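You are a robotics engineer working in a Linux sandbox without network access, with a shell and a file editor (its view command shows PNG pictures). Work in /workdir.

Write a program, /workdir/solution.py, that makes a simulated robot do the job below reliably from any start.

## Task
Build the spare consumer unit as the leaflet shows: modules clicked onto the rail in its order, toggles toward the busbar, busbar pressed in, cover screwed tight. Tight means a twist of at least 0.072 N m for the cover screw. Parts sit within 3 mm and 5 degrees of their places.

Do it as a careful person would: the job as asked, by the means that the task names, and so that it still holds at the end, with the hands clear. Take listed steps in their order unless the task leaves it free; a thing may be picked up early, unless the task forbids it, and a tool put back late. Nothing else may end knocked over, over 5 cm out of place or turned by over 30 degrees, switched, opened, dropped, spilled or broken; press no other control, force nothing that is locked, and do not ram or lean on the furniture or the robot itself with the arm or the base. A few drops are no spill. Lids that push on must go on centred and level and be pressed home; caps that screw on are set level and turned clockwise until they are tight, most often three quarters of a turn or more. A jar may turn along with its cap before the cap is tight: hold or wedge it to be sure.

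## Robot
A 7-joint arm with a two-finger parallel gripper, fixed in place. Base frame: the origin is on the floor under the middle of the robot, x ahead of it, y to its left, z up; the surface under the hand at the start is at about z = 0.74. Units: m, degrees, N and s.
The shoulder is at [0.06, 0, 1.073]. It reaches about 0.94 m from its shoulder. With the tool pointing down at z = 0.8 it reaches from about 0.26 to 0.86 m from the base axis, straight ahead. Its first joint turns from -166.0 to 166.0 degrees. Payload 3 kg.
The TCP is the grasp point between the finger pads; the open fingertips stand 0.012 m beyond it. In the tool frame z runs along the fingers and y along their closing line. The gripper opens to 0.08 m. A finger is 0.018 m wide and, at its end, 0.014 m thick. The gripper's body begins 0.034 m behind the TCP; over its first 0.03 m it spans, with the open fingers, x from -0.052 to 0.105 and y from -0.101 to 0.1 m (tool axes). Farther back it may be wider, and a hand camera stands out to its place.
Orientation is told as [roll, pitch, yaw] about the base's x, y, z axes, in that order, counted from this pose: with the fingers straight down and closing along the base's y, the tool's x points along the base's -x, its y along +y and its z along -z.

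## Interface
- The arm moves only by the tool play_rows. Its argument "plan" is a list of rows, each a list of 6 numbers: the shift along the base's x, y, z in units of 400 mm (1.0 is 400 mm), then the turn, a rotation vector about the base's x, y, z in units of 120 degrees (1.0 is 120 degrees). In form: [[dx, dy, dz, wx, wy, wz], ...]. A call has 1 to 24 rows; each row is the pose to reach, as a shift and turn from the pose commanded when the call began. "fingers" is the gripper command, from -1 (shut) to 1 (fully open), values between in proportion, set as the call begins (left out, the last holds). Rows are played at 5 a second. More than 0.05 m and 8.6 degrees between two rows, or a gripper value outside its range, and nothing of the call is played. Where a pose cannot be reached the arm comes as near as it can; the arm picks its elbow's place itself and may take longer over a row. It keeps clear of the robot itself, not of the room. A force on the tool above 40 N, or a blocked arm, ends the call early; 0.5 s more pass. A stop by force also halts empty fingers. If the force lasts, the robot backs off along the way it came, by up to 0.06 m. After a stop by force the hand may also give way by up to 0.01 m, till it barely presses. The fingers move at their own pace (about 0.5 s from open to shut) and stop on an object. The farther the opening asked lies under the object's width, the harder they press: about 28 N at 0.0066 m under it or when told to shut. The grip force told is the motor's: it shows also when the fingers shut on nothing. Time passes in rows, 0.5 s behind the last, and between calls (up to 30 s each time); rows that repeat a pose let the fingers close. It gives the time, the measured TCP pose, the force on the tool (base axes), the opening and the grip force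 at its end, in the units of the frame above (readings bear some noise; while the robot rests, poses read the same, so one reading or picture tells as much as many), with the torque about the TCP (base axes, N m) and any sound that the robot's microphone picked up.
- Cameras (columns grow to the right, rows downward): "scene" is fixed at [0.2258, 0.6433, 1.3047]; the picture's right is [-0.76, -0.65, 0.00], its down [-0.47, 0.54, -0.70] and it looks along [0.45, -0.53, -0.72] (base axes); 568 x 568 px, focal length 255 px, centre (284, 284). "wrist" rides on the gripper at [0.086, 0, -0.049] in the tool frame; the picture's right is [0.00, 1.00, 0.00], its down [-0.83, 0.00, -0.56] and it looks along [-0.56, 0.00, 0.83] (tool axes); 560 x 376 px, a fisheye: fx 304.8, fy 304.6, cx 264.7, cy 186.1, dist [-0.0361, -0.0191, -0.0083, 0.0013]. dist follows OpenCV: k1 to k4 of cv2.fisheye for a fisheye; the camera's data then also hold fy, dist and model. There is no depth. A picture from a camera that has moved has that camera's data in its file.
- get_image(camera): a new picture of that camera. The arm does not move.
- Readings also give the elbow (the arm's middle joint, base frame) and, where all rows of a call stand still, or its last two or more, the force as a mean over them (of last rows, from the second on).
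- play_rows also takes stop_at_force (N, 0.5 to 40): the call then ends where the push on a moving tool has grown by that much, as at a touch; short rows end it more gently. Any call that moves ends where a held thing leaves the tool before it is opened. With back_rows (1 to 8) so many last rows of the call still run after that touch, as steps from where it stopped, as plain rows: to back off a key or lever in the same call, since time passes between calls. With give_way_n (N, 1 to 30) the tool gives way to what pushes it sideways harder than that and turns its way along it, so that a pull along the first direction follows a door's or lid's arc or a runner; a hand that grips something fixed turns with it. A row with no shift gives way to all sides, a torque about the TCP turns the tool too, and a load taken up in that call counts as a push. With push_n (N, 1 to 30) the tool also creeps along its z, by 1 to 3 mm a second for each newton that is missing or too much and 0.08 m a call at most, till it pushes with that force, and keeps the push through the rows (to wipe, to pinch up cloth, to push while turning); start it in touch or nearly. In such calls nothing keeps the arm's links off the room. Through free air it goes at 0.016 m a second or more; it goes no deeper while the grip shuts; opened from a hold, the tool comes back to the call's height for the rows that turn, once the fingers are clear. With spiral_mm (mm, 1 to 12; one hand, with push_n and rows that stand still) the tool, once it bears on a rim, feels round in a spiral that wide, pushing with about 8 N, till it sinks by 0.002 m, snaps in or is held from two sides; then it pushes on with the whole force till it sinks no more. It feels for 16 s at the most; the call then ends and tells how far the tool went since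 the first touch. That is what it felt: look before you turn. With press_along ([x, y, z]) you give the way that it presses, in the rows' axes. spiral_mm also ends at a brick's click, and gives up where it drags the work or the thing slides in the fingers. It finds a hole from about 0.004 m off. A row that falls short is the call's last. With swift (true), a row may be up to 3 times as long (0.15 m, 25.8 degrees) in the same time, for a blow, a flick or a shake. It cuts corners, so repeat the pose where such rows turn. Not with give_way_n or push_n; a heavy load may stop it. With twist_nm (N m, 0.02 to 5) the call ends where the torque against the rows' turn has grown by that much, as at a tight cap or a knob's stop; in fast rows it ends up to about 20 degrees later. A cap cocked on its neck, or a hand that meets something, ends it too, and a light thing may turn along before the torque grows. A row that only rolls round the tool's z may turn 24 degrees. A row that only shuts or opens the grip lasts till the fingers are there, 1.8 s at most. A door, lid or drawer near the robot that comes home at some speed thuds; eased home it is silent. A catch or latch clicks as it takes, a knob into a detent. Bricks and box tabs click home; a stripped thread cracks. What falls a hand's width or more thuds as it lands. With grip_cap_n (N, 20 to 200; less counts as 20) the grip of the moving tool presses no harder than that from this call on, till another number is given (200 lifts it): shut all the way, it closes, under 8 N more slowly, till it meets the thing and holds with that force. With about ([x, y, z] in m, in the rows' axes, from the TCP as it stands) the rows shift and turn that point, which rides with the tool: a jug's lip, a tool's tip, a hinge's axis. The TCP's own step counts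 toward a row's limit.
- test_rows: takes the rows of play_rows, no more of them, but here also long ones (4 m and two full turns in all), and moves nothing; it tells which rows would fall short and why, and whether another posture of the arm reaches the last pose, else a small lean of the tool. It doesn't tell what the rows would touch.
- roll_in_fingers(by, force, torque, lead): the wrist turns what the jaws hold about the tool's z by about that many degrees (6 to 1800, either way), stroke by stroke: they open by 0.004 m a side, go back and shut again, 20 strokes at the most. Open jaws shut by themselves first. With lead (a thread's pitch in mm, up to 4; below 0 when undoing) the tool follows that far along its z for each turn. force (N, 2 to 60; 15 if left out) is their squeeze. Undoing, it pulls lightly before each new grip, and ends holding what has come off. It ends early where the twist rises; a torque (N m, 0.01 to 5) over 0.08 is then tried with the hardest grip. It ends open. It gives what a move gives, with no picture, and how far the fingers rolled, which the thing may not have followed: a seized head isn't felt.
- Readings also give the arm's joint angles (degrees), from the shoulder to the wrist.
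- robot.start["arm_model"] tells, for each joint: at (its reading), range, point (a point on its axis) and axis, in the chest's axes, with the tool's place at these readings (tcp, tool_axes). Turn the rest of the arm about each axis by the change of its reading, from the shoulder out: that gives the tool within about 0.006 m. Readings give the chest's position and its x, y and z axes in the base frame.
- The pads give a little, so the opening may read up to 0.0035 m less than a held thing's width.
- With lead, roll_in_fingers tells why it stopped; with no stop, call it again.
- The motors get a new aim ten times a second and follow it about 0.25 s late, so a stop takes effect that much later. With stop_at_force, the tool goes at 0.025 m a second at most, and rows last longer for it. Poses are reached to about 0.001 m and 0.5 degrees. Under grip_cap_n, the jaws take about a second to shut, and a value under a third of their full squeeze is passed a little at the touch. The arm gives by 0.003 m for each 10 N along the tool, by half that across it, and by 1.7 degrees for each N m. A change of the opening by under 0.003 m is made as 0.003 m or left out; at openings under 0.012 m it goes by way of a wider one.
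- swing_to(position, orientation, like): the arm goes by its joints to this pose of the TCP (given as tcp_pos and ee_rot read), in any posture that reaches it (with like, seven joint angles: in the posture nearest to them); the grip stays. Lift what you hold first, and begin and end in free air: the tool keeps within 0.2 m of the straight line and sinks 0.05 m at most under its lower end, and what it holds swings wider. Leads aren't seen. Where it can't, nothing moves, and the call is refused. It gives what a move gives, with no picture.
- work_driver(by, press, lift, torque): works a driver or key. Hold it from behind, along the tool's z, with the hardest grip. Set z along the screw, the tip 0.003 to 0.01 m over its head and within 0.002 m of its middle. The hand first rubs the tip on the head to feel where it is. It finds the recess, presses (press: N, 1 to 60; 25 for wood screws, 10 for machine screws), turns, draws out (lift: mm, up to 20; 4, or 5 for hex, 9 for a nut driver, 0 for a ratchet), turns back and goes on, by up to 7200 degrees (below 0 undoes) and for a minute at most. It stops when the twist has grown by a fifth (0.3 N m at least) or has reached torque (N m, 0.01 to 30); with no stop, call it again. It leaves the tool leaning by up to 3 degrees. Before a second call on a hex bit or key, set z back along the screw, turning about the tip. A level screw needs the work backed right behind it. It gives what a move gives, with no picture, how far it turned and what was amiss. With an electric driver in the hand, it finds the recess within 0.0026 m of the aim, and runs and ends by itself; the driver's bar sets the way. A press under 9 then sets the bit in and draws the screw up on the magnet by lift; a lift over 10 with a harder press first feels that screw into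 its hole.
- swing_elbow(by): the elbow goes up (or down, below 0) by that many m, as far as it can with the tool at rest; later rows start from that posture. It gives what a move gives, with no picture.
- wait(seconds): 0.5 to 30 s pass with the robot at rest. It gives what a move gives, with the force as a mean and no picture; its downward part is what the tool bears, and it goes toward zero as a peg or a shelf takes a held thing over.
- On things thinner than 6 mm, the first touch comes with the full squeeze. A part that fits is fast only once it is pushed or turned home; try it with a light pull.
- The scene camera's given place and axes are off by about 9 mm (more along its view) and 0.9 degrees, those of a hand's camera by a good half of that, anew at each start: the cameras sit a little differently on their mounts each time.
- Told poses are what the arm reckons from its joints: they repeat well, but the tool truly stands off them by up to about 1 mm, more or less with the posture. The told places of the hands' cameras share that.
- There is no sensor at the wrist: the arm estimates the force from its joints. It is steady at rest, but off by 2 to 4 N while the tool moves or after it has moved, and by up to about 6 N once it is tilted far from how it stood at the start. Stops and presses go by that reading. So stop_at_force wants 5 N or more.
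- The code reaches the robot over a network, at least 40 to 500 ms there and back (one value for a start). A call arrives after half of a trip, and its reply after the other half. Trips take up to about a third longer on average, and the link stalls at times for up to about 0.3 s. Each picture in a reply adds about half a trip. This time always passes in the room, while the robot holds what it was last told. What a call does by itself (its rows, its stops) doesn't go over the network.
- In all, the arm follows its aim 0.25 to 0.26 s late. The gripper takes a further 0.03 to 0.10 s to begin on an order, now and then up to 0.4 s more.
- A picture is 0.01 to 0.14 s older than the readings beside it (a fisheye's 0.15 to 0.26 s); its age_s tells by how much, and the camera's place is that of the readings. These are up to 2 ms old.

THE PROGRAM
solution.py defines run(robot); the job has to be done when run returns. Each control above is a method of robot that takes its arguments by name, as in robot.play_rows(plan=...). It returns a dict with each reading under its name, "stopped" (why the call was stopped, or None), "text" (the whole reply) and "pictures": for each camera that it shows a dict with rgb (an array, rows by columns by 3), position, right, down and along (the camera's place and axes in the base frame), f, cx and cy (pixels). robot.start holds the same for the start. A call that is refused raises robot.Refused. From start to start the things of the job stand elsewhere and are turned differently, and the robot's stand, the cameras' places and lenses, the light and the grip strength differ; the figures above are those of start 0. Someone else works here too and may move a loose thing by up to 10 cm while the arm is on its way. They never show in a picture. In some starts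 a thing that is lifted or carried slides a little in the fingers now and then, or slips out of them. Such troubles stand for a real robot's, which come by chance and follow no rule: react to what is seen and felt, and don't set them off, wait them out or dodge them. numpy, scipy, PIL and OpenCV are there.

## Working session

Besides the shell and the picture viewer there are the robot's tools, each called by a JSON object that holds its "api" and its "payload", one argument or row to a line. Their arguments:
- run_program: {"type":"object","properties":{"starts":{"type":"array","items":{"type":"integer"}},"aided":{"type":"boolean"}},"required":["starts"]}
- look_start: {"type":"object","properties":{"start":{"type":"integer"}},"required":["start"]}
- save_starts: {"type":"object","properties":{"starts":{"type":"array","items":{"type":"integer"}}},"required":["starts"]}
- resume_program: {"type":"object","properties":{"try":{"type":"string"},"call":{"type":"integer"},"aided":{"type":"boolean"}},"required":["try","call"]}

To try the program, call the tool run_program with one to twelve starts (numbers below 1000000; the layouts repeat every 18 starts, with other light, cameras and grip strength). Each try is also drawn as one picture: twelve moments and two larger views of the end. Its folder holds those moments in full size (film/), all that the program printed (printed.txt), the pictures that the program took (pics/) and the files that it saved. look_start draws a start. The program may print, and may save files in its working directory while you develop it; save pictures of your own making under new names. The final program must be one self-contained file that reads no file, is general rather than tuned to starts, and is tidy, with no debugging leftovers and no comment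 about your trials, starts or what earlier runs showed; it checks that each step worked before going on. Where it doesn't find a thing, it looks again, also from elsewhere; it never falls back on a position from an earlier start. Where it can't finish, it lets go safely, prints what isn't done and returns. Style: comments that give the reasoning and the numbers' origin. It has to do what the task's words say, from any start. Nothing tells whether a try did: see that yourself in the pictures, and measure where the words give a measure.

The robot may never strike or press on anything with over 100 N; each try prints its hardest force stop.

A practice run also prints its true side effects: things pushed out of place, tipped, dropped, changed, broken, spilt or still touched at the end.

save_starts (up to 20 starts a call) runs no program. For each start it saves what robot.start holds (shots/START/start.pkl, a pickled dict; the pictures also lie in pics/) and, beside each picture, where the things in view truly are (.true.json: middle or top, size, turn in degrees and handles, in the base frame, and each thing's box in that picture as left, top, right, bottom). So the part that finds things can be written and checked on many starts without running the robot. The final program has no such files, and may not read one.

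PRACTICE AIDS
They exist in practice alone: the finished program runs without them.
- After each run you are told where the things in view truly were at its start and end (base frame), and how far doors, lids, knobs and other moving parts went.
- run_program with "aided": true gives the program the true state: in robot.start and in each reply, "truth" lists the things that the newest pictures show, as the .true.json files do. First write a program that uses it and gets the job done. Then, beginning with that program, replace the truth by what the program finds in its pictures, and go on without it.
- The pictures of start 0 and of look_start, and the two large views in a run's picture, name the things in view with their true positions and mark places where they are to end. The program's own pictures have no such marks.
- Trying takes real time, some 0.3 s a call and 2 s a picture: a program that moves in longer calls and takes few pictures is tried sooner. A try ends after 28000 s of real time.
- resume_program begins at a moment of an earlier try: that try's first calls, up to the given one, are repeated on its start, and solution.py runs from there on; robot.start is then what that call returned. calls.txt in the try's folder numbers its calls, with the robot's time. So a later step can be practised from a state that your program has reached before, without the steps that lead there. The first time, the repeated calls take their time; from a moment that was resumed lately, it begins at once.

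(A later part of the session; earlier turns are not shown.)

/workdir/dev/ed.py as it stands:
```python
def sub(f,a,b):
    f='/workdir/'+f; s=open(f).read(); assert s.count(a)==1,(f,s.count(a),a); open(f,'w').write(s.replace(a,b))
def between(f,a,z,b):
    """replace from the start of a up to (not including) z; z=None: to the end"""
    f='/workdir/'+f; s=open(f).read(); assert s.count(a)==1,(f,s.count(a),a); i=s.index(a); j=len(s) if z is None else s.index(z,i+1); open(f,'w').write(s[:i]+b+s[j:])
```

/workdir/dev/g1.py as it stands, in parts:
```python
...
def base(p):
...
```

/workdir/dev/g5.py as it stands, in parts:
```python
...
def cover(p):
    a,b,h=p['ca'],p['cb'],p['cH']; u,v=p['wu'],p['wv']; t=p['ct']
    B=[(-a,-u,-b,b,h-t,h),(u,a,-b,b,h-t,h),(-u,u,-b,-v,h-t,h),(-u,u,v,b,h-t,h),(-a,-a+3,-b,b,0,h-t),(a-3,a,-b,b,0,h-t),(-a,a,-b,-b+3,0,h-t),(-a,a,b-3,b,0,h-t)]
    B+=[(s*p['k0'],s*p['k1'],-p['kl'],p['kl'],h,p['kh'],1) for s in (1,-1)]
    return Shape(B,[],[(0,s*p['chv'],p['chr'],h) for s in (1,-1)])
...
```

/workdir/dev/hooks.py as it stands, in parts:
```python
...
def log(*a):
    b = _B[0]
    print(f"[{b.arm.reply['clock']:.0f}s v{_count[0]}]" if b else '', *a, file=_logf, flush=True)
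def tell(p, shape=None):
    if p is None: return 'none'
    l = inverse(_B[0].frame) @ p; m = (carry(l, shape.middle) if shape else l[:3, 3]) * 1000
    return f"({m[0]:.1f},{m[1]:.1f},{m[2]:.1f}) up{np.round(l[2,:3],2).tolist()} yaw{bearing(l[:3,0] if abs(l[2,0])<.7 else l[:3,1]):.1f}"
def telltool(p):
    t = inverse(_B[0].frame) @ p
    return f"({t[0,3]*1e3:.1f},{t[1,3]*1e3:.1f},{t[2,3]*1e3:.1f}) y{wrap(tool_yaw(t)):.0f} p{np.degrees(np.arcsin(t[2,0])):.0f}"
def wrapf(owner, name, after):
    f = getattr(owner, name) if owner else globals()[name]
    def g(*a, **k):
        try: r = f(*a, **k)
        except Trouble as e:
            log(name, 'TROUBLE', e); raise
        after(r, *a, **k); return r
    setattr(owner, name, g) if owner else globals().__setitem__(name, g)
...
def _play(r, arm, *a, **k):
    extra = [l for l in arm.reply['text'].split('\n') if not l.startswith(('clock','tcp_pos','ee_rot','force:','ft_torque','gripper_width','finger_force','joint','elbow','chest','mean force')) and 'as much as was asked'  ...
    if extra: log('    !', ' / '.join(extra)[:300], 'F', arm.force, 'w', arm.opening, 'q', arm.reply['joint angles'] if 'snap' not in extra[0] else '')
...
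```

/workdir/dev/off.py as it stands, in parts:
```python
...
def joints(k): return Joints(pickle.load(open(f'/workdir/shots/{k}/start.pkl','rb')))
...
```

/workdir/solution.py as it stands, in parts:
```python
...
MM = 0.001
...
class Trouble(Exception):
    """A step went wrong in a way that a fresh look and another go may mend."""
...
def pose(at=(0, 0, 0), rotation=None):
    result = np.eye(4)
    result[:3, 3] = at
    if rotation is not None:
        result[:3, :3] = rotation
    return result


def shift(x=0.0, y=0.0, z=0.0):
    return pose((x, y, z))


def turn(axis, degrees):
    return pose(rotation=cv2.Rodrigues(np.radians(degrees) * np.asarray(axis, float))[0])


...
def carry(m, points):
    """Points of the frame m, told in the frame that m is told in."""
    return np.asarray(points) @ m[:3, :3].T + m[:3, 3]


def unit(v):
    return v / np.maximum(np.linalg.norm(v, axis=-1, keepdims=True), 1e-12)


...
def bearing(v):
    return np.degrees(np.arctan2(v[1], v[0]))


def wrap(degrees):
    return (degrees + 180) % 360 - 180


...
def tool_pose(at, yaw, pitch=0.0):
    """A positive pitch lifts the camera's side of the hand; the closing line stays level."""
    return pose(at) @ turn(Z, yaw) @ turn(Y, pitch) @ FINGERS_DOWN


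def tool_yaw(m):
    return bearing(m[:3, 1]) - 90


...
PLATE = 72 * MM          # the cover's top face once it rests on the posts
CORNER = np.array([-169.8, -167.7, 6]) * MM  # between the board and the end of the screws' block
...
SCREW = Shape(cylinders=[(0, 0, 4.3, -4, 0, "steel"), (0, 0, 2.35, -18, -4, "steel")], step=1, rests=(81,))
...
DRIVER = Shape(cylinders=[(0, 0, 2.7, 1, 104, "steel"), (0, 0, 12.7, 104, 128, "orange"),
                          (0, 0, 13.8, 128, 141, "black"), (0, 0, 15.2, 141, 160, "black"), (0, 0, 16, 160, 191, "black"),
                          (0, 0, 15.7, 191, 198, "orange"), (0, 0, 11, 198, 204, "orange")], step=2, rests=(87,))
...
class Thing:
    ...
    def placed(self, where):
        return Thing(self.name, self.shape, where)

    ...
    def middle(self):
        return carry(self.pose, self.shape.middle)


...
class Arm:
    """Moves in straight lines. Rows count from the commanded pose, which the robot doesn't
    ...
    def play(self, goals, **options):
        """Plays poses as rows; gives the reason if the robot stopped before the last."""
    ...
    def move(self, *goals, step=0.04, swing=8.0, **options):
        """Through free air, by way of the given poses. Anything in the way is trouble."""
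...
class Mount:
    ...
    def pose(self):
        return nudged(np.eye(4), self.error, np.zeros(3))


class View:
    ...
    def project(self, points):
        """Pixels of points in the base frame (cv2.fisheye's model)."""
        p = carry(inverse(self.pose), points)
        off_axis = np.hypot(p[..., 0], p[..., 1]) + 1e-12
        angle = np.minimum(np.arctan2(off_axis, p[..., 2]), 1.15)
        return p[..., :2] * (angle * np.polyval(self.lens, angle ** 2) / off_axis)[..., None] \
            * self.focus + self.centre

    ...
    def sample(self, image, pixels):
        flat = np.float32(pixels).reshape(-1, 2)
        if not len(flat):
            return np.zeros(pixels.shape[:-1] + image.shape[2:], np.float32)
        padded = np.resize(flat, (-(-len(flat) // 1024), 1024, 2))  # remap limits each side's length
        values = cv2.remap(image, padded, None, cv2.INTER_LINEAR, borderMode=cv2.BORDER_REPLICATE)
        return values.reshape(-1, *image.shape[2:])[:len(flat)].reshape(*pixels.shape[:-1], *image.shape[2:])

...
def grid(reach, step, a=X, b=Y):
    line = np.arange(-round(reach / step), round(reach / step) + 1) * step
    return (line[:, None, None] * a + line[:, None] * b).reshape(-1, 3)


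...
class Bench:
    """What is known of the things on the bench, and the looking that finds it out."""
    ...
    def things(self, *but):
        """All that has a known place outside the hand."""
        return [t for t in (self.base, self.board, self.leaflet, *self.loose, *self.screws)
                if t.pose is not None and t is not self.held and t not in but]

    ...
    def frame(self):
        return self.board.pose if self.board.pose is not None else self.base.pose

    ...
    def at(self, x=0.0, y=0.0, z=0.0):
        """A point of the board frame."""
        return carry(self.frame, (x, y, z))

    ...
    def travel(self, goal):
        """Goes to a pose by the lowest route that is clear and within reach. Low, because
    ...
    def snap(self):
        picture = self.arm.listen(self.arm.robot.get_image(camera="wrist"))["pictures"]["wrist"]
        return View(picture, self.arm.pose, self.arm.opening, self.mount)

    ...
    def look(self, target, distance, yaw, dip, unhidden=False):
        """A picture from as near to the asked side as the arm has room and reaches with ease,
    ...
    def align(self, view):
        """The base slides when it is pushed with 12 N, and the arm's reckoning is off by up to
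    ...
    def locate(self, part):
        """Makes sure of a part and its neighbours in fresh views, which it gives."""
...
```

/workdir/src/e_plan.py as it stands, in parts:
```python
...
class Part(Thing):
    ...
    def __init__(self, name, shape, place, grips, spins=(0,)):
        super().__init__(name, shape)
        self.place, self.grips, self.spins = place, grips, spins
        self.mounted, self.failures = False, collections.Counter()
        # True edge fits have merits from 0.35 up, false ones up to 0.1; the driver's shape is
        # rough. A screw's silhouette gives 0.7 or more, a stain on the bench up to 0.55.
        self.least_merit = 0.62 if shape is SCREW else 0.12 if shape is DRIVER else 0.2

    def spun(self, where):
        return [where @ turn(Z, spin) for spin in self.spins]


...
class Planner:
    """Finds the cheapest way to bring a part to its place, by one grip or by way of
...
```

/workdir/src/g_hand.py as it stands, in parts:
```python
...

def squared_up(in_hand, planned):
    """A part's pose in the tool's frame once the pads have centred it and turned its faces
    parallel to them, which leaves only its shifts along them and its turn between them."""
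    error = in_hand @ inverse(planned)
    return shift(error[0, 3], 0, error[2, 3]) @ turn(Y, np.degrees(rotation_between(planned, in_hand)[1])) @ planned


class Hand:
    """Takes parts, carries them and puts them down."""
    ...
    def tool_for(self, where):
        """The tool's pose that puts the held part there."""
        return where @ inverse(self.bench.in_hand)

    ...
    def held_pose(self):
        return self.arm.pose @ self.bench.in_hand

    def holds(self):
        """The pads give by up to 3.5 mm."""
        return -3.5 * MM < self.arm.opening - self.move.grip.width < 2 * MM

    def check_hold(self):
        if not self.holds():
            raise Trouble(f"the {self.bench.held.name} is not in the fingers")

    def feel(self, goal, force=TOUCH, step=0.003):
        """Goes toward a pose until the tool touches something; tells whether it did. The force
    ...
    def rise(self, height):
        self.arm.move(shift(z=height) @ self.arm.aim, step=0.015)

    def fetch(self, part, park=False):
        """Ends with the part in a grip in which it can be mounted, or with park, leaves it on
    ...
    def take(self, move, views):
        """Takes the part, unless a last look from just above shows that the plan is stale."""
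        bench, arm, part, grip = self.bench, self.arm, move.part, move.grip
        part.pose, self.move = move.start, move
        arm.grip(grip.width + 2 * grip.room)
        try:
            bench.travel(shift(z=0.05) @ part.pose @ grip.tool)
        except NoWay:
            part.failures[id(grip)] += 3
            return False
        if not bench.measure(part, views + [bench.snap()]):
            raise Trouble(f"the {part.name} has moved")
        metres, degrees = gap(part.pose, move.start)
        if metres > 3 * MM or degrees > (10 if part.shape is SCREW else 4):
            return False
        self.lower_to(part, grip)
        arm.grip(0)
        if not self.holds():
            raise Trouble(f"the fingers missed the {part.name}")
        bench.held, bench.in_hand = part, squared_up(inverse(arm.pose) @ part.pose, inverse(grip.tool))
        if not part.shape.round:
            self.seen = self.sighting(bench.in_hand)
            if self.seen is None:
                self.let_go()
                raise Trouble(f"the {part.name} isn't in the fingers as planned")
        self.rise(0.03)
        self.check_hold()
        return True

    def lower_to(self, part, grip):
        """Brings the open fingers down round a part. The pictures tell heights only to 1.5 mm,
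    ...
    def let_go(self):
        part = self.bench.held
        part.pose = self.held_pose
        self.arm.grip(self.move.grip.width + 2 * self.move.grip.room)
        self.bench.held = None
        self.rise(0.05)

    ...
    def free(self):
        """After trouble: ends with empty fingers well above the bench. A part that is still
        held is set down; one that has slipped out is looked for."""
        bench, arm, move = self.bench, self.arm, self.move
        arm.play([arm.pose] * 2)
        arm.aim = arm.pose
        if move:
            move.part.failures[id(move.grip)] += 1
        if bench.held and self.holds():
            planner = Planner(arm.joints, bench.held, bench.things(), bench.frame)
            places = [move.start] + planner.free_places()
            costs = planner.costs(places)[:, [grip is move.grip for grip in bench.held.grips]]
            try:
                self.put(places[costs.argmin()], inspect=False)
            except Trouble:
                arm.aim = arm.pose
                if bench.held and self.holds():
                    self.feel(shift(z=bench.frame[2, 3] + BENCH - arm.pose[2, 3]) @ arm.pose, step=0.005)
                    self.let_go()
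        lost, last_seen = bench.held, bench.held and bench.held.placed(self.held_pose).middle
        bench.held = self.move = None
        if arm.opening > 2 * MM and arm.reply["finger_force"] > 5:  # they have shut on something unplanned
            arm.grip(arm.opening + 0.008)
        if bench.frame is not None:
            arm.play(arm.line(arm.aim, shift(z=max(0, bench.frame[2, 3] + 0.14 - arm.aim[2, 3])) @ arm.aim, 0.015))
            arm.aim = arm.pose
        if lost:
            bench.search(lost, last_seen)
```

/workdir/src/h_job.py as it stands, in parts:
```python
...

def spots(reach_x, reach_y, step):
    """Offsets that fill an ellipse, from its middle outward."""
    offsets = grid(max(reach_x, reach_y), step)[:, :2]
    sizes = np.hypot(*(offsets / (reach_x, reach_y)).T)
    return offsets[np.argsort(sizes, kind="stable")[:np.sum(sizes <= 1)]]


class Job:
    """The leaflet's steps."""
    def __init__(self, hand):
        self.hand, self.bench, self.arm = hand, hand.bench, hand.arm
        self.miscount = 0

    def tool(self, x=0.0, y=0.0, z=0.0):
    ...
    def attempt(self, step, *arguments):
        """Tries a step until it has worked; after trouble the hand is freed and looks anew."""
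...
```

```bash
cd /workdir; git mv 2>/dev/null; mv src/h_job.py src/i_job.py
cat > src/h_driver.py <<'EOF'


# ---------------------------------------------------------------------------- the screwdriver

LEAD = 0.8 * MM    # of the M5 thread
STROKE = 270       # degrees: the most of the cross's quarter turns that the last joint has room for
RECESS = 2.8 * MM  # how far the tip sinks into a screw's head


def find_tip(view, guess):
    """The driver's tip in the tool's frame, at the guess's length: where a dark rod with a
    round end stands out from the white cover. Gives (merit, tip); a true one has over 0.2."""
    angles = np.radians(np.r_[np.arange(-90, 91, 15), [-90, 90] * 4])
    outward = np.stack([np.cos(angles), np.sin(angles), 0 * angles], 1) * MM
    back = np.r_[[4.5] * 13, np.repeat((8, 12, 16, 20), 2)][:, None] * MM * Z
    tips = guess + grid(0.012, 0.0003)
    inside, outside = (np.log(view.sample(view.rgb, view.project(carry(view.tool, tips[:, None] - back + r * outward)))
                              .mean(-1) + 4) for r in (1.8, 3.8))
    merit = (outside - inside).mean(1)
    return merit.max(), tips[merit.argmax()]


class Screwdriver:
    """Takes the driver, stands it in line with the tool and works it stroke by stroke."""

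    def __init__(self, hand):
        self.hand, self.bench, self.arm = hand, hand.bench, hand.arm
        self.part, self.upright, self.level = self.bench.driver, False, None

    @property
    def tip(self):
        return self.bench.in_hand[:3, 3]

    def hold(self, tip):
        self.bench.in_hand = pose(tip) @ turn(X, 180)

    def pivot(self, tip, axis):
        """Swings the driver about a point for its tip until it lies along an axis. The tool
        keeps its orientation, so the round handle turns between the pads."""
        start, length = self.hand.held_pose[:3, 2], np.linalg.norm(self.tip)
        rows = [pose(tip + length * unit(start + (axis - start) * part), self.arm.aim[:3, :3])
                for part in (*np.linspace(0, 1, 21), 1, 1)]
        stopped = self.arm.play(rows)
        self.arm.aim = self.arm.pose
        self.hand.check_hold()
        if stopped:
            raise Trouble("the driver doesn't swing between the fingers")

    def take(self):
        """The driver lies flat and can't be taken from behind. So it is taken aslant, and its
        shank is then pushed upright against the end of the screws' block."""
        hand, bench, arm = self.hand, self.bench, self.arm
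        hand.fetch(self.part)
        tool = hand.tool_for(bench.frame @ self.part.place)
        bench.travel(shift(z=0.04) @ tool)
        if hand.feel(tool, step=0.005):
            raise Trouble("the driver met something on its way to the block")
        arm.move(tool)
        self.pivot(bench.at(*CORNER), Z)
        self.hold(np.linalg.norm(self.tip) * Z)
        self.upright = True
        arm.move(pose(0.01 * bench.frame[:3, 1] + 0.05 * Z) @ arm.aim, step=0.02)

    def put_back(self):
        """Stands the tip on its old place and swings the handle down."""
        hand, bench, arm, part = self.hand, self.bench, self.arm, self.part
        planner = Planner(arm.joints, part, bench.things(), bench.frame)
        places = part.spun(part.home)
        costs = planner.costs(places) + [0 if grip.mounts else np.inf for grip in part.grips]
        place, grip = np.unravel_index(costs.argmin(), costs.shape)
        tool = pose(part.home[:3, 3], (places[place] @ part.grips[grip].tool)[:3, :3]) @ pose(-self.tip)
        bench.travel(shift(z=0.025) @ tool)
        hand.feel(shift(z=-0.025) @ tool, step=0.004)
        tip = hand.held_pose[:3, 3]
        self.pivot(tip, unit(carry(part.home, np.linalg.norm(self.tip) * Z) + 0.004 * Z - tip))
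        self.upright = False
        hand.feel(shift(z=-0.008) @ arm.aim)
        hand.let_go()
        part.pose = part.home

    def tool(self, screw, height, x=0.0, y=0.0):
        """The tool's pose at the start of a stroke, with the tip at a height over the cover
        and off the screw by x and y. The last joint is then half a stroke from its middle."""
        tip = carry(self.bench.base.pose, (x, screw.place[1, 3] + y, 0)) * (1, 1, 0) + (self.level + height) * Z
        roll = self.arm.joints.limits[6].mean() - STROKE / 2
        return tool_pose(tip, bearing(tip - self.arm.joints.points[0]) - roll) @ pose(-self.tip)

    def height(self):
        """How high over the cover the tip is."""
        return self.hand.held_pose[2, 3] - self.level

    def gauge(self, screw):
        """Measures on the bare cover beside a screw where the tip is: its length by touch and
        the rest in a picture, which also shows where the unit stands."""
        hand, bench, arm = self.hand, self.bench, self.arm
        self.level = bench.base.pose[2, 3] + PLATE
        spot = (-0.042, -0.008 * np.sign(screw.place[1, 3]))
        bench.travel(self.tool(screw, 0.025, *spot))
        if not hand.feel(self.tool(screw, -0.012, *spot), step=0.002):
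            raise Trouble("the driver's tip doesn't meet the cover")
        self.hold(self.tip + self.height() * Z)
        arm.move(self.tool(screw, 0.008, *spot))
        view = bench.snap()
        merit, tip = find_tip(view, self.tip * Z)
        if merit < 0.15 or tip[2] > 0.19:  # beyond that, the pads leave the handle
            raise Trouble("the driver has slid in the fingers")
        self.hold(tip)
        bench.align(view)
        hand.rise(0.012)

    def land(self, screw, expected, x=0.0, y=0.0):
        """Sets the tip down on the screw; tells whether it is in the recess, at the expected height."""
        arm = self.arm
        over = self.tool(screw, expected + RECESS + 0.005, x, y)
        arm.move(pose((*over[:2, 3], max(over[2, 3], arm.aim[2, 3])), over[:3, :3]), over, step=0.02)
        miss = carry(over, self.tip) - carry(arm.pose, self.tip)
        touched = self.hand.feel(pose(miss - (RECESS + 0.007) * Z) @ arm.pose, step=0.002)
        return touched and self.height() < expected + RECESS / 2

    def roll(self, angles, **options):
        """Presses on with about 8 N and turns clockwise about the tip, following the thread."""
        arm = self.arm
        start = pose((*arm.aim[:2, 3], arm.pose[2, 3] - 0.0025), arm.aim[:3, :3])
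        return arm.play([start @ pose(self.tip) @ turn(Z, angle) @ pose(angle / 360 * LEAD * Z - self.tip)
                         for angle in angles], **options)

    def tighten(self, screw):
        hand, arm = self.hand, self.arm
        self.gauge(screw)
        expected = screw.pose[2, 3] - self.level - RECESS
        for _ in range(16):
            if not self.land(screw, expected):
                hand.rise(0.015)
                self.gauge(screw)
                if not any(self.land(screw, expected, *spot * MM) for spot in spots(2.5, 2.5, 1.7)):
                    raise Trouble("the driver doesn't find the screw's recess")
            before = self.height()
            if before > 0.0021:
                self.roll([0] * 2)
                self.roll(np.arange(1, 25) * STROKE / 24)
                done = False
            else:
                done = self.staircase()
            hand.check_hold()
            expected = self.height()
            screw.pose = shift(z=self.level + expected + RECESS - screw.pose[2, 3]) @ screw.pose
            arm.aim = arm.pose
            arm.move(shift(z=0.008) @ arm.aim, step=0.003)
            if done:
                screw.tight = True
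                return hand.rise(0.02)
            arm.play([arm.aim @ turn(Z, -angle) for angle in np.arange(18, STROKE + 1, 18)])
        raise Trouble("the screw doesn't get tight")

    def staircase(self):
        arm = self.arm
        opening, twists = arm.opening, []
        self.roll([0] * 2)
        for _ in range(STROKE // 10):
            self.roll([10])
            twists.append(arm.reply["ft_torque"][2])
            if twists[-1] - min(twists[-5:]) > 0.35 or arm.opening > opening + 0.0006:
                return True
        return False
EOF
PYTHONPATH=dev python3 - <<'EOF'
from ed import *
sub('src/i_job.py', '''def spots(reach_x, reach_y, step):
    """Offsets that fill an ellipse, from its middle outward."""
    offsets = grid(max(reach_x, reach_y), step)[:, :2]
    sizes = np.hypot(*(offsets / (reach_x, reach_y)).T)
    return offsets[np.argsort(sizes, kind="stable")[:np.sum(sizes <= 1)]]


''', '')
sub('src/g_hand.py', '''def squared_up(in_hand, planned):''', '''def spots(reach_x, reach_y, step):
    """Offsets that fill an ellipse, from its middle outward."""
    offsets = grid(max(reach_x, reach_y), step)[:, :2]
    sizes = np.hypot(*(offsets / (reach_x, reach_y)).T)
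    return offsets[np.argsort(sizes, kind="stable")[:np.sum(sizes <= 1)]]


def squared_up(in_hand, planned):''')
sub('src/g_hand.py', '''        self.lower_to(part, grip)
        arm.grip(0)
''', '''        self.lower_to(part, grip)
        if part.home is None:
            part.home = part.pose
        arm.grip(0)
''')
sub('src/e_plan.py', '''        self.mounted, self.failures = False, collections.Counter()
''', '''        self.home = None  # where it lay when it was first taken
        self.mounted, self.tight, self.failures = False, False, collections.Counter()
''')
sub('src/i_job.py', '''        self.miscount = 0
''', '''        self.driver, self.miscount = Screwdriver(hand), 0
''')
sub('src/i_job.py', '''            except Trouble:
                self.hand.free()
                if not tries_left:
                    raise
''', '''            except Trouble:
                self.recover()
                if not tries_left:
                    raise

    def recover(self):
        """Ends with empty fingers, well above the bench."""
        hand, arm = self.hand, self.arm
        if self.driver.upright and hand.holds():
            arm.aim = arm.pose
            hand.rise(0.025)
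            self.driver.put_back()
        self.driver.upright = False
        hand.free()
''')
open('src/i_job.py','a').write('''

    def tighten(self, screw):
        if not self.driver.upright:
            self.driver.take()
        self.driver.tighten(screw)

    def return_driver(self):
        """Puts the driver back, and looks that it lies where it lay."""
        hand, bench, driver = self.hand, self.bench, self.bench.driver
        for _ in range(3):
            if self.driver.upright:
                self.driver.put_back()
            bench.locate(driver)
            home = driver.placed(driver.home)
            if np.linalg.norm(driver.middle - home.middle) < 0.03 and driver.pose[:3, 2] @ home.pose[:3, 2] > 0.96:
                return
            self.driver.take()
        raise Trouble("the screwdriver doesn't stay in its place")

    def build(self):
        bench = self.bench
        self.attempt(bench.get_to_know)
        for screw in bench.screws:
            self.attempt(self.rescue, screw)
        for _ in range(2 * len(bench.modules)):
            loose = [module for module in bench.modules if not module.mounted]
            if loose:
                self.attempt(self.mount_module, loose[0])
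                self.attempt(self.check_catches)
        if not all(module.mounted for module in bench.modules):
            raise Trouble("the modules don't stay on the rail")
        for step in (self.mount_busbar, self.check_catches, self.mount_cover):
            self.attempt(step)
        for step, screw in itertools.product((self.set_screw, self.tighten), bench.screws):
            self.attempt(step, screw)
        self.attempt(self.return_driver)
''')
EOF
cat >> dev/hooks.py <<'EOF'
wrapf(None, 'find_tip', lambda r, *a: log('  tip', round(r[0], 2), (r[1] * 1e3).round(1)))
wrapf(Screwdriver, 'land', lambda r, s, screw, e, *a: log('  land', r, 'expected', round(e * 1e3, 2), 'is', round(s.height() * 1e3, 2), a))
def _roll(r, s, angles, **k):
    if angles[-1]: log('    roll', round(angles[-1]), r, 'h', round(s.height() * 1e3, 2), 'T', s.arm.reply['ft_torque'][2], 'F', s.arm.force[2], 'w', s.arm.opening, 'q7', s.arm.reply['joint angles'][6], 'lag', round(wrap(tool_yaw(s.arm.pose) - tool_yaw(s.arm.aim)), 1))
wrapf(Screwdriver, 'roll', _roll)
for _n in ('take', 'put_back', 'tighten', 'pivot'): wrapf(Screwdriver, _n, lambda r, s, *a, n=_n: log('DONE driver', n, s.arm.opening, telltool(s.arm.pose)))
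wrapf(Screwdriver, 'gauge', lambda *a: None)
wrapf(Job, 'return_driver', lambda r, j: log('DONE return', tell(j.bench.driver.pose, DRIVER), 'home', tell(j.bench.driver.home, DRIVER)))
EOF
cat > dev/t11.py <<'EOF'


def run(robot):
    arm = Arm(robot); b = Bench(arm); hand = Hand(b); job = Job(hand)
    try:
        job.attempt(b.get_to_know)
        log('mount', (b.mount.error*1000).round(1), 'base', b.frame[:3,3].round(4), round(b.heading,2), 'screws', [tell(s.pose, SCREW) for s in b.screws])
        for s in b.screws: job.attempt(job.rescue, s)
        job.attempt(job.mount_cover)
        for step, screw in itertools.product((job.set_screw, job.tighten), b.screws):
            job.attempt(step, screw)
        job.attempt(job.return_driver)
        b.look(b.at(z=.05), .25, b.heading, 70)
    except Trouble as e:
        print('TROUBLE', e)
    print([s.mounted + s.tight for s in b.screws], 'cpu', round(time.process_time()), 'clock', arm.reply['clock'])
EOF
cat build.sh; ./build.sh dev/hooks.py dev/t11.py; python3 -m pyflakes solution.py 2>/dev/null | head; python3 -c "import solution"
```

```text
#!/bin/bash
cd /workdir; cat src/[a-z]_*.py "$@" > solution.py; python3 -c "import ast;ast.parse(open('solution.py').read())"
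```

{"api": "run_program", "payload": {
  "starts": [18,20,21,23,24,27,35]
}}

```text
start 18: the program ran to its end; ended at 1055 s after 643 calls; force stops 2, the hardest at 40 N; side effects: cu driver is still touched; picture: runs/032_start18/film.png
truly, at the start (base frame, m): front cover middle [0.608, -0.038, 0.778], turned -90.0 degrees; main switch middle [0.613, 0.51, 0.79], turned -90.0 degrees; safety switch middle [0.639, 0.589, 0.77], turned 49.0 degrees; forty amp breaker middle [0.483, 0.545, 0.79], turned -90.0 degrees; thirty-two amp breaker middle [0.613, 0.44, 0.79], turned -90.0 degrees; sixteen amp breaker middle [0.483, 0.635, 0.79], turned -90.0 degrees; sixteen amp breaker middle [0.483, 0.445, 0.79], turned -90.0 degrees; six amp breaker middle [0.483, 0.495, 0.79], turned -90.0 degrees; six amp breaker middle [0.613, 0.64, 0.79], turned -90.0 degrees; blank module middle [0.483, 0.59, 0.786], turned -90.0 degrees; busbar middle [0.449, 0.183, 0.756], turned -6.0 degrees; cover screw middle [0.495, 0.212, 0.756], turned -102.0 degrees; cover screw middle [0.446, -0.074, 0.756], turned 173.0 degrees; consumer unit board middle [0.548, 0.25, 0.754], turned -90.0 degrees; consumer unit base middle [0.598, 0.25, 0.787], turned -90.0 degrees; cross screwdriver middle [0.483, -0.045, 0.767], turned -90.0 degrees
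truly, at the end (base frame, m): front cover middle [0.601, 0.252, 0.814], turned -92.0 degrees; main switch middle [0.613, 0.51, 0.79], turned -90.0 degrees; safety switch middle [0.639, 0.589, 0.77], turned 48.0 degrees; forty amp breaker middle [0.483, 0.545, 0.79], turned -90.0 degrees; thirty-two amp breaker middle [0.613, 0.44, 0.79], turned -90.0 degrees; sixteen amp breaker middle [0.483, 0.635, 0.79], turned -90.0 degrees; sixteen amp breaker middle [0.483, 0.445, 0.79], turned -90.0 degrees; six amp breaker middle [0.483, 0.495, 0.79], turned -90.0 degrees; six amp breaker middle [0.613, 0.64, 0.79], turned -90.0 degrees; blank module middle [0.483, 0.59, 0.786], turned -90.0 degrees; busbar middle [0.468, -0.229, 0.744], turned 0.0 degrees; cover screw middle [0.604, 0.365, 0.819], turned -41.0 degrees; cover screw middle [0.598, 0.139, 0.824], turned 32.0 degrees; cross screwdriver middle [0.605, 0.358, 0.958], turned -57.0 degrees; consumer unit base middle [0.601, 0.252, 0.787], turned -92.0 degrees; consumer unit board middle [0.548, 0.25, 0.754], turned -90.0 degrees
TROUBLE the arm fell 6 mm and 1 degrees short
[1, 1] cpu 68 clock 1054.7

start 20: the program ran to its end; ended at 337 s after 209 calls; force stops 0; side effects: none; picture: runs/032_start20/film.png
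truly, at the start (base frame, m): front cover middle [0.563, 0.297, 0.778], turned -45.0 degrees; main switch middle [0.179, 0.688, 0.79], turned -45.0 degrees; safety switch middle [0.129, 0.738, 0.79], turned -45.0 degrees; forty amp breaker middle [0.062, 0.621, 0.79], turned -45.0 degrees; thirty-two amp breaker middle [0.228, 0.639, 0.79], turned -45.0 degrees; sixteen amp breaker middle [-0.001, 0.684, 0.79], turned -45.0 degrees; sixteen amp breaker middle [0.133, 0.55, 0.79], turned -45.0 degrees; six amp breaker middle [0.098, 0.585, 0.79], turned -45.0 degrees; six amp breaker middle [0.087, 0.78, 0.79], turned -45.0 degrees; blank module middle [0.03, 0.653, 0.786], turned -45.0 degrees; busbar middle [0.013, 0.546, 0.753], turned -45.0 degrees; cover screw middle [0.448, 0.164, 0.755], turned -158.0 degrees; cross screwdriver middle [0.479, 0.204, 0.767], turned -45.0 degrees
truly, at the end (base frame, m): front cover middle [0.563, 0.297, 0.778], turned -45.0 degrees; main switch middle [0.179, 0.688, 0.79], turned -45.0 degrees; safety switch middle [0.129, 0.738, 0.79], turned -45.0 degrees; forty amp breaker middle [0.062, 0.621, 0.79], turned -45.0 degrees; thirty-two amp breaker middle [0.228, 0.639, 0.79], turned -45.0 degrees; sixteen amp breaker middle [-0.001, 0.684, 0.79], turned -45.0 degrees; sixteen amp breaker middle [0.133, 0.55, 0.79], turned -45.0 degrees; six amp breaker middle [0.098, 0.585, 0.79], turned -45.0 degrees; six amp breaker middle [0.087, 0.78, 0.79], turned -45.0 degrees; blank module middle [0.03, 0.653, 0.786], turned -45.0 degrees; busbar middle [0.013, 0.546, 0.753], turned -45.0 degrees; cover screw middle [0.475, 0.516, 0.743], turned 57.0 degrees; cover screw middle [0.448, 0.164, 0.755], turned -158.0 degrees; consumer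 unit leaflet middle [0.528, 0.643, 0.873], turned -47.0 degrees; consumer unit base middle [0.352, 0.494, 0.787], turned -45.0 degrees; consumer unit board middle [0.317, 0.458, 0.754], turned -45.0 degrees
truly, parts that move: bench leaf turns from 0 (shut) to 90 (open) degrees: -0 at the start, -0 to -0 on the way, -0 at the end
TROUBLE there is no way to take the cover screw
[0, 0] cpu 99 clock 336.6

start 21: the program ran to its end; ended at 1421 s after 952 calls; force stops 1, the hardest at 45 N; side effects: cu cover is still touched; cu driver is still touched; picture: runs/032_start21/film.png
truly, at the start (base frame, m): front cover middle [0.674, -0.136, 0.778], turned 167.0 degrees; main switch middle [0.687, 0.458, 0.77], turned -6.0 degrees; safety switch middle [0.613, 0.53, 0.79], turned -90.0 degrees; forty amp breaker middle [0.483, 0.495, 0.79], turned -90.0 degrees; thirty-two amp breaker middle [0.613, 0.39, 0.79], turned -90.0 degrees; sixteen amp breaker middle [0.483, 0.585, 0.79], turned -90.0 degrees; sixteen amp breaker middle [0.483, 0.395, 0.79], turned -90.0 degrees; six amp breaker middle [0.483, 0.445, 0.79], turned -90.0 degrees; six amp breaker middle [0.613, 0.59, 0.79], turned -90.0 degrees; blank module middle [0.407, 0.516, 0.761], turned 144.0 degrees; busbar middle [0.435, 0.29, 0.756], turned 66.0 degrees; cover screw middle [0.483, 0.143, 0.756], turned 19.0 degrees; cover screw middle [0.435, -0.127, 0.756], turned 139.0 degrees; cross screwdriver middle [0.483, -0.095, 0.767], turned -90.0 degrees; consumer unit board middle [0.548, 0.2, 0.754], turned -90.0 degrees
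truly, at the end (base frame, m): front cover middle [0.579, 0.183, 0.814], turned 53.0 degrees; main switch middle [0.687, 0.458, 0.77], turned -5.0 degrees; safety switch middle [0.613, 0.53, 0.79], turned -90.0 degrees; forty amp breaker middle [0.483, 0.495, 0.79], turned -90.0 degrees; thirty-two amp breaker middle [0.613, 0.39, 0.79], turned -90.0 degrees; sixteen amp breaker middle [0.483, 0.585, 0.79], turned -90.0 degrees; sixteen amp breaker middle [0.483, 0.395, 0.79], turned -90.0 degrees; six amp breaker middle [0.483, 0.445, 0.79], turned -90.0 degrees; six amp breaker middle [0.613, 0.59, 0.79], turned -90.0 degrees; blank module middle [0.407, 0.516, 0.761], turned 156.0 degrees; busbar middle [0.435, 0.29, 0.756], turned 66.0 degrees; cross screwdriver middle [0.486, -0.107, 0.782], turned -88.0 degrees; consumer unit base middle [0.579, 0.182, 0.787], turned -127.0 degrees; consumer unit board middle [0.548, 0.2, 0.754], turned -90.0 degrees; consumer unit leaflet middle [0.85, 0.2, 0.873], turned -90.0 degrees
truly, parts that move: bench leaf turns from 0 (shut) to 90 (open) degrees: -0 at the start, -0 to -0 on the way, -0 at the end
TROUBLE the driver doesn't swing between the fingers
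[1, 1] cpu 72 clock 1420.5

start 23: the program ran to its end; ended at 805 s after 485 calls; force stops 0; side effects: none; picture: runs/032_start23/film.png
truly, at the start (base frame, m): front cover middle [0.608, -0.088, 0.778], turned -90.0 degrees; main switch middle [0.584, 0.465, 0.77], turned -59.0 degrees; safety switch middle [0.613, 0.53, 0.79], turned -90.0 degrees; forty amp breaker middle [0.483, 0.495, 0.79], turned -90.0 degrees; thirty-two amp breaker middle [0.613, 0.39, 0.79], turned -90.0 degrees; sixteen amp breaker middle [0.483, 0.585, 0.79], turned -90.0 degrees; sixteen amp breaker middle [0.483, 0.395, 0.79], turned -90.0 degrees; six amp breaker middle [0.483, 0.445, 0.79], turned -90.0 degrees; six amp breaker middle [0.613, 0.59, 0.79], turned -90.0 degrees; blank module middle [0.42, 0.544, 0.761], turned 99.0 degrees; busbar middle [0.424, 0.13, 0.756], turned 121.0 degrees; cover screw middle [0.458, 0.345, 0.756], turned 9.0 degrees; cover screw middle [0.396, -0.078, 0.749], turned -161.0 degrees; cross screwdriver middle [0.483, -0.095, 0.767], turned -90.0 degrees; consumer unit base middle [0.598, 0.2, 0.787], turned -90.0 degrees; consumer unit board middle [0.548, 0.2, 0.754], turned -90.0 degrees
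truly, at the end (base frame, m): front cover middle [0.603, 0.202, 0.814], turned -93.0 degrees; main switch middle [0.584, 0.465, 0.77], turned -51.0 degrees; safety switch middle [0.613, 0.53, 0.79], turned -90.0 degrees; forty amp breaker middle [0.483, 0.495, 0.79], turned -90.0 degrees; thirty-two amp breaker middle [0.613, 0.39, 0.79], turned -90.0 degrees; sixteen amp breaker middle [0.483, 0.585, 0.79], turned -90.0 degrees; sixteen amp breaker middle [0.483, 0.395, 0.79], turned -90.0 degrees; six amp breaker middle [0.483, 0.445, 0.79], turned -90.0 degrees; six amp breaker middle [0.613, 0.59, 0.79], turned -90.0 degrees; blank module middle [0.42, 0.544, 0.761], turned 95.0 degrees; busbar middle [0.424, 0.13, 0.756], turned 121.0 degrees; cover screw middle [0.599, 0.09, 0.824], turned 13.0 degrees; cross screwdriver middle [0.479, -0.1, 0.767], turned -89.0 degrees; consumer unit board middle [0.548, 0.2, 0.754], turned -90.0 degrees; consumer unit base middle [0.604, 0.203, 0.787], turned -93.0 degrees
TROUBLE there is no way to take the screwdriver
[1, 1] cpu 86 clock 805.0

start 24: the program ran to its end; ended at 331 s after 187 calls; force stops 0; side effects: none; picture: runs/032_start24/film.png
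truly, at the start (base frame, m): front cover middle [0.374, -0.561, 0.778], turned -54.0 degrees; main switch middle [0.759, -0.108, 0.79], turned -135.0 degrees; safety switch middle [0.808, -0.058, 0.79], turned -135.0 degrees; forty amp breaker middle [0.692, 0.009, 0.79], turned -135.0 degrees; thirty-two amp breaker middle [0.709, -0.157, 0.79], turned -135.0 degrees; sixteen amp breaker middle [0.755, 0.072, 0.79], turned -135.0 degrees; sixteen amp breaker middle [0.621, -0.062, 0.79], turned -135.0 degrees; six amp breaker middle [0.656, -0.027, 0.79], turned -135.0 degrees; six amp breaker middle [0.851, -0.016, 0.79], turned -135.0 degrees; blank module middle [0.723, 0.041, 0.786], turned -135.0 degrees; busbar middle [0.543, -0.138, 0.756], turned 66.0 degrees; cover screw middle [0.235, -0.355, 0.755], turned 174.0 degrees; cross screwdriver middle [0.275, -0.409, 0.767], turned -135.0 degrees; consumer unit board middle [0.529, -0.246, 0.754], turned -135.0 degrees; consumer unit base middle [0.564, -0.281, 0.787], turned -135.0 degrees
truly, at the end (base frame, m): front cover middle [0.374, -0.561, 0.778], turned -54.0 degrees; main switch middle [0.759, -0.108, 0.79], turned -135.0 degrees; safety switch middle [0.808, -0.058, 0.79], turned -135.0 degrees; forty amp breaker middle [0.692, 0.009, 0.79], turned -135.0 degrees; thirty-two amp breaker middle [0.709, -0.157, 0.79], turned -135.0 degrees; sixteen amp breaker middle [0.755, 0.072, 0.79], turned -135.0 degrees; sixteen amp breaker middle [0.621, -0.062, 0.79], turned -135.0 degrees; six amp breaker middle [0.656, -0.027, 0.79], turned -135.0 degrees; six amp breaker middle [0.851, -0.016, 0.79], turned -135.0 degrees; blank module middle [0.723, 0.041, 0.786], turned -135.0 degrees; busbar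 middle [0.543, -0.138, 0.756], turned 66.0 degrees; cover screw middle [0.501, -0.493, 0.749], turned -29.0 degrees; cover screw middle [0.235, -0.355, 0.755], turned 174.0 degrees; consumer unit base middle [0.564, -0.281, 0.787], turned -135.0 degrees; consumer unit leaflet middle [0.733, -0.451, 0.873], turned -135.0 degrees; cross screwdriver middle [0.275, -0.409, 0.767], turned -135.0 degrees
TROUBLE there is no way to take the cover screw
[0, 0] cpu 90 clock 330.7

start 27: the program ran to its end; ended at 1507 s after 960 calls; force stops 1, the hardest at 40 N; side effects: none; picture: runs/032_start27/film.png
truly, at the start (base frame, m): front cover middle [0.634, 0.368, 0.778], turned -45.0 degrees; main switch middle [0.297, 0.783, 0.77], turned 60.0 degrees; safety switch middle [0.2, 0.808, 0.79], turned -45.0 degrees; forty amp breaker middle [0.133, 0.692, 0.79], turned -45.0 degrees; thirty-two amp breaker middle [0.299, 0.709, 0.79], turned -45.0 degrees; sixteen amp breaker middle [0.069, 0.755, 0.79], turned -45.0 degrees; sixteen amp breaker middle [0.204, 0.621, 0.79], turned -45.0 degrees; six amp breaker middle [0.168, 0.656, 0.79], turned -45.0 degrees; six amp breaker middle [0.158, 0.851, 0.79], turned -45.0 degrees; blank module middle [0.101, 0.723, 0.786], turned -45.0 degrees; busbar middle [0.304, 0.416, 0.756], turned -40.0 degrees; cover screw middle [0.335, 0.496, 0.756], turned 176.0 degrees; consumer unit board middle [0.388, 0.529, 0.754], turned -45.0 degrees; consumer unit base middle [0.423, 0.564, 0.787], turned -45.0 degrees; cross screwdriver middle [0.55, 0.274, 0.767], turned -45.0 degrees
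truly, at the end (base frame, m): front cover middle [0.388, 0.603, 0.814], turned -57.0 degrees; main switch middle [0.297, 0.783, 0.77], turned 66.0 degrees; safety switch middle [0.2, 0.808, 0.79], turned -45.0 degrees; forty amp breaker middle [0.133, 0.692, 0.79], turned -45.0 degrees; thirty-two amp breaker middle [0.296, 0.714, 0.79], turned -55.0 degrees; sixteen amp breaker middle [0.07, 0.755, 0.79], turned -45.0 degrees; sixteen amp breaker middle [0.204, 0.621, 0.79], turned -45.0 degrees; six amp breaker middle [0.169, 0.656, 0.79], turned -45.0 degrees; six amp breaker middle [0.158, 0.851, 0.79], turned -45.0 degrees; blank module middle [0.101, 0.723, 0.786], turned -45.0 degrees; busbar middle [0.304, 0.416, 0.756], turned -40.0 degrees; cross screwdriver middle [0.553, 0.276, 0.767], turned -45.0 degrees; consumer unit board middle [0.388, 0.529, 0.754], turned -45.0 degrees; consumer unit base middle [0.388, 0.603, 0.787], turned -57.0 degrees; consumer unit leaflet middle [0.641, 0.649, 0.873], turned -45.0 degrees
TROUBLE the arm fell 6 mm and 1 degrees short
[1, 1] cpu 80 clock 1506.9

start 35: the program ran to its end; ended at 256 s after 136 calls; force stops 0; side effects: none; picture: runs/032_start35/film.png
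truly, at the start (base frame, m): front cover middle [0.775, 0.297, 0.778], turned -45.0 degrees; main switch middle [0.391, 0.688, 0.79], turned -45.0 degrees; safety switch middle [0.383, 0.769, 0.77], turned 78.0 degrees; forty amp breaker middle [0.274, 0.621, 0.79], turned -45.0 degrees; thirty-two amp breaker middle [0.441, 0.638, 0.79], turned -45.0 degrees; sixteen amp breaker middle [0.211, 0.684, 0.79], turned -45.0 degrees; sixteen amp breaker middle [0.345, 0.55, 0.79], turned -45.0 degrees; six amp breaker middle [0.31, 0.585, 0.79], turned -45.0 degrees; six amp breaker middle [0.299, 0.78, 0.79], turned -45.0 degrees; blank module middle [0.243, 0.653, 0.786], turned -45.0 degrees; busbar middle [0.359, 0.435, 0.756], turned 144.0 degrees; cover screw middle [0.545, 0.379, 0.756], turned 135.0 degrees; consumer unit board middle [0.529, 0.458, 0.754], turned -45.0 degrees; consumer unit base middle [0.564, 0.493, 0.787], turned -45.0 degrees; cross screwdriver middle [0.692, 0.203, 0.767], turned -45.0 degrees
truly, at the end (base frame, m): front cover middle [0.775, 0.297, 0.778], turned -45.0 degrees; main switch middle [0.391, 0.688, 0.79], turned -45.0 degrees; safety switch middle [0.383, 0.769, 0.77], turned 78.0 degrees; forty amp breaker middle [0.274, 0.621, 0.79], turned -45.0 degrees; thirty-two amp breaker middle [0.441, 0.638, 0.79], turned -45.0 degrees; sixteen amp breaker middle [0.211, 0.684, 0.79], turned -45.0 degrees; sixteen amp breaker middle [0.345, 0.55, 0.79], turned -45.0 degrees; six amp breaker middle [0.31, 0.585, 0.79], turned -45.0 degrees; six amp breaker middle [0.299, 0.78, 0.79], turned -45.0 degrees; blank module middle [0.243, 0.653, 0.786], turned -45.0 degrees; busbar middle [0.359, 0.435, 0.756], turned 144.0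 degrees; cover screw middle [0.545, 0.379, 0.756], turned 135.0 degrees; consumer unit board middle [0.529, 0.458, 0.754], turned -45.0 degrees; consumer unit base middle [0.564, 0.493, 0.787], turned -45.0 degrees; cross screwdriver middle [0.692, 0.203, 0.767], turned -45.0 degrees; consumer unit leaflet middle [0.705, 0.696, 0.873], turned -49.0 degrees
TROUBLE there is no way to take the cover screw
[0, 0] cpu 74 clock 255.4
```

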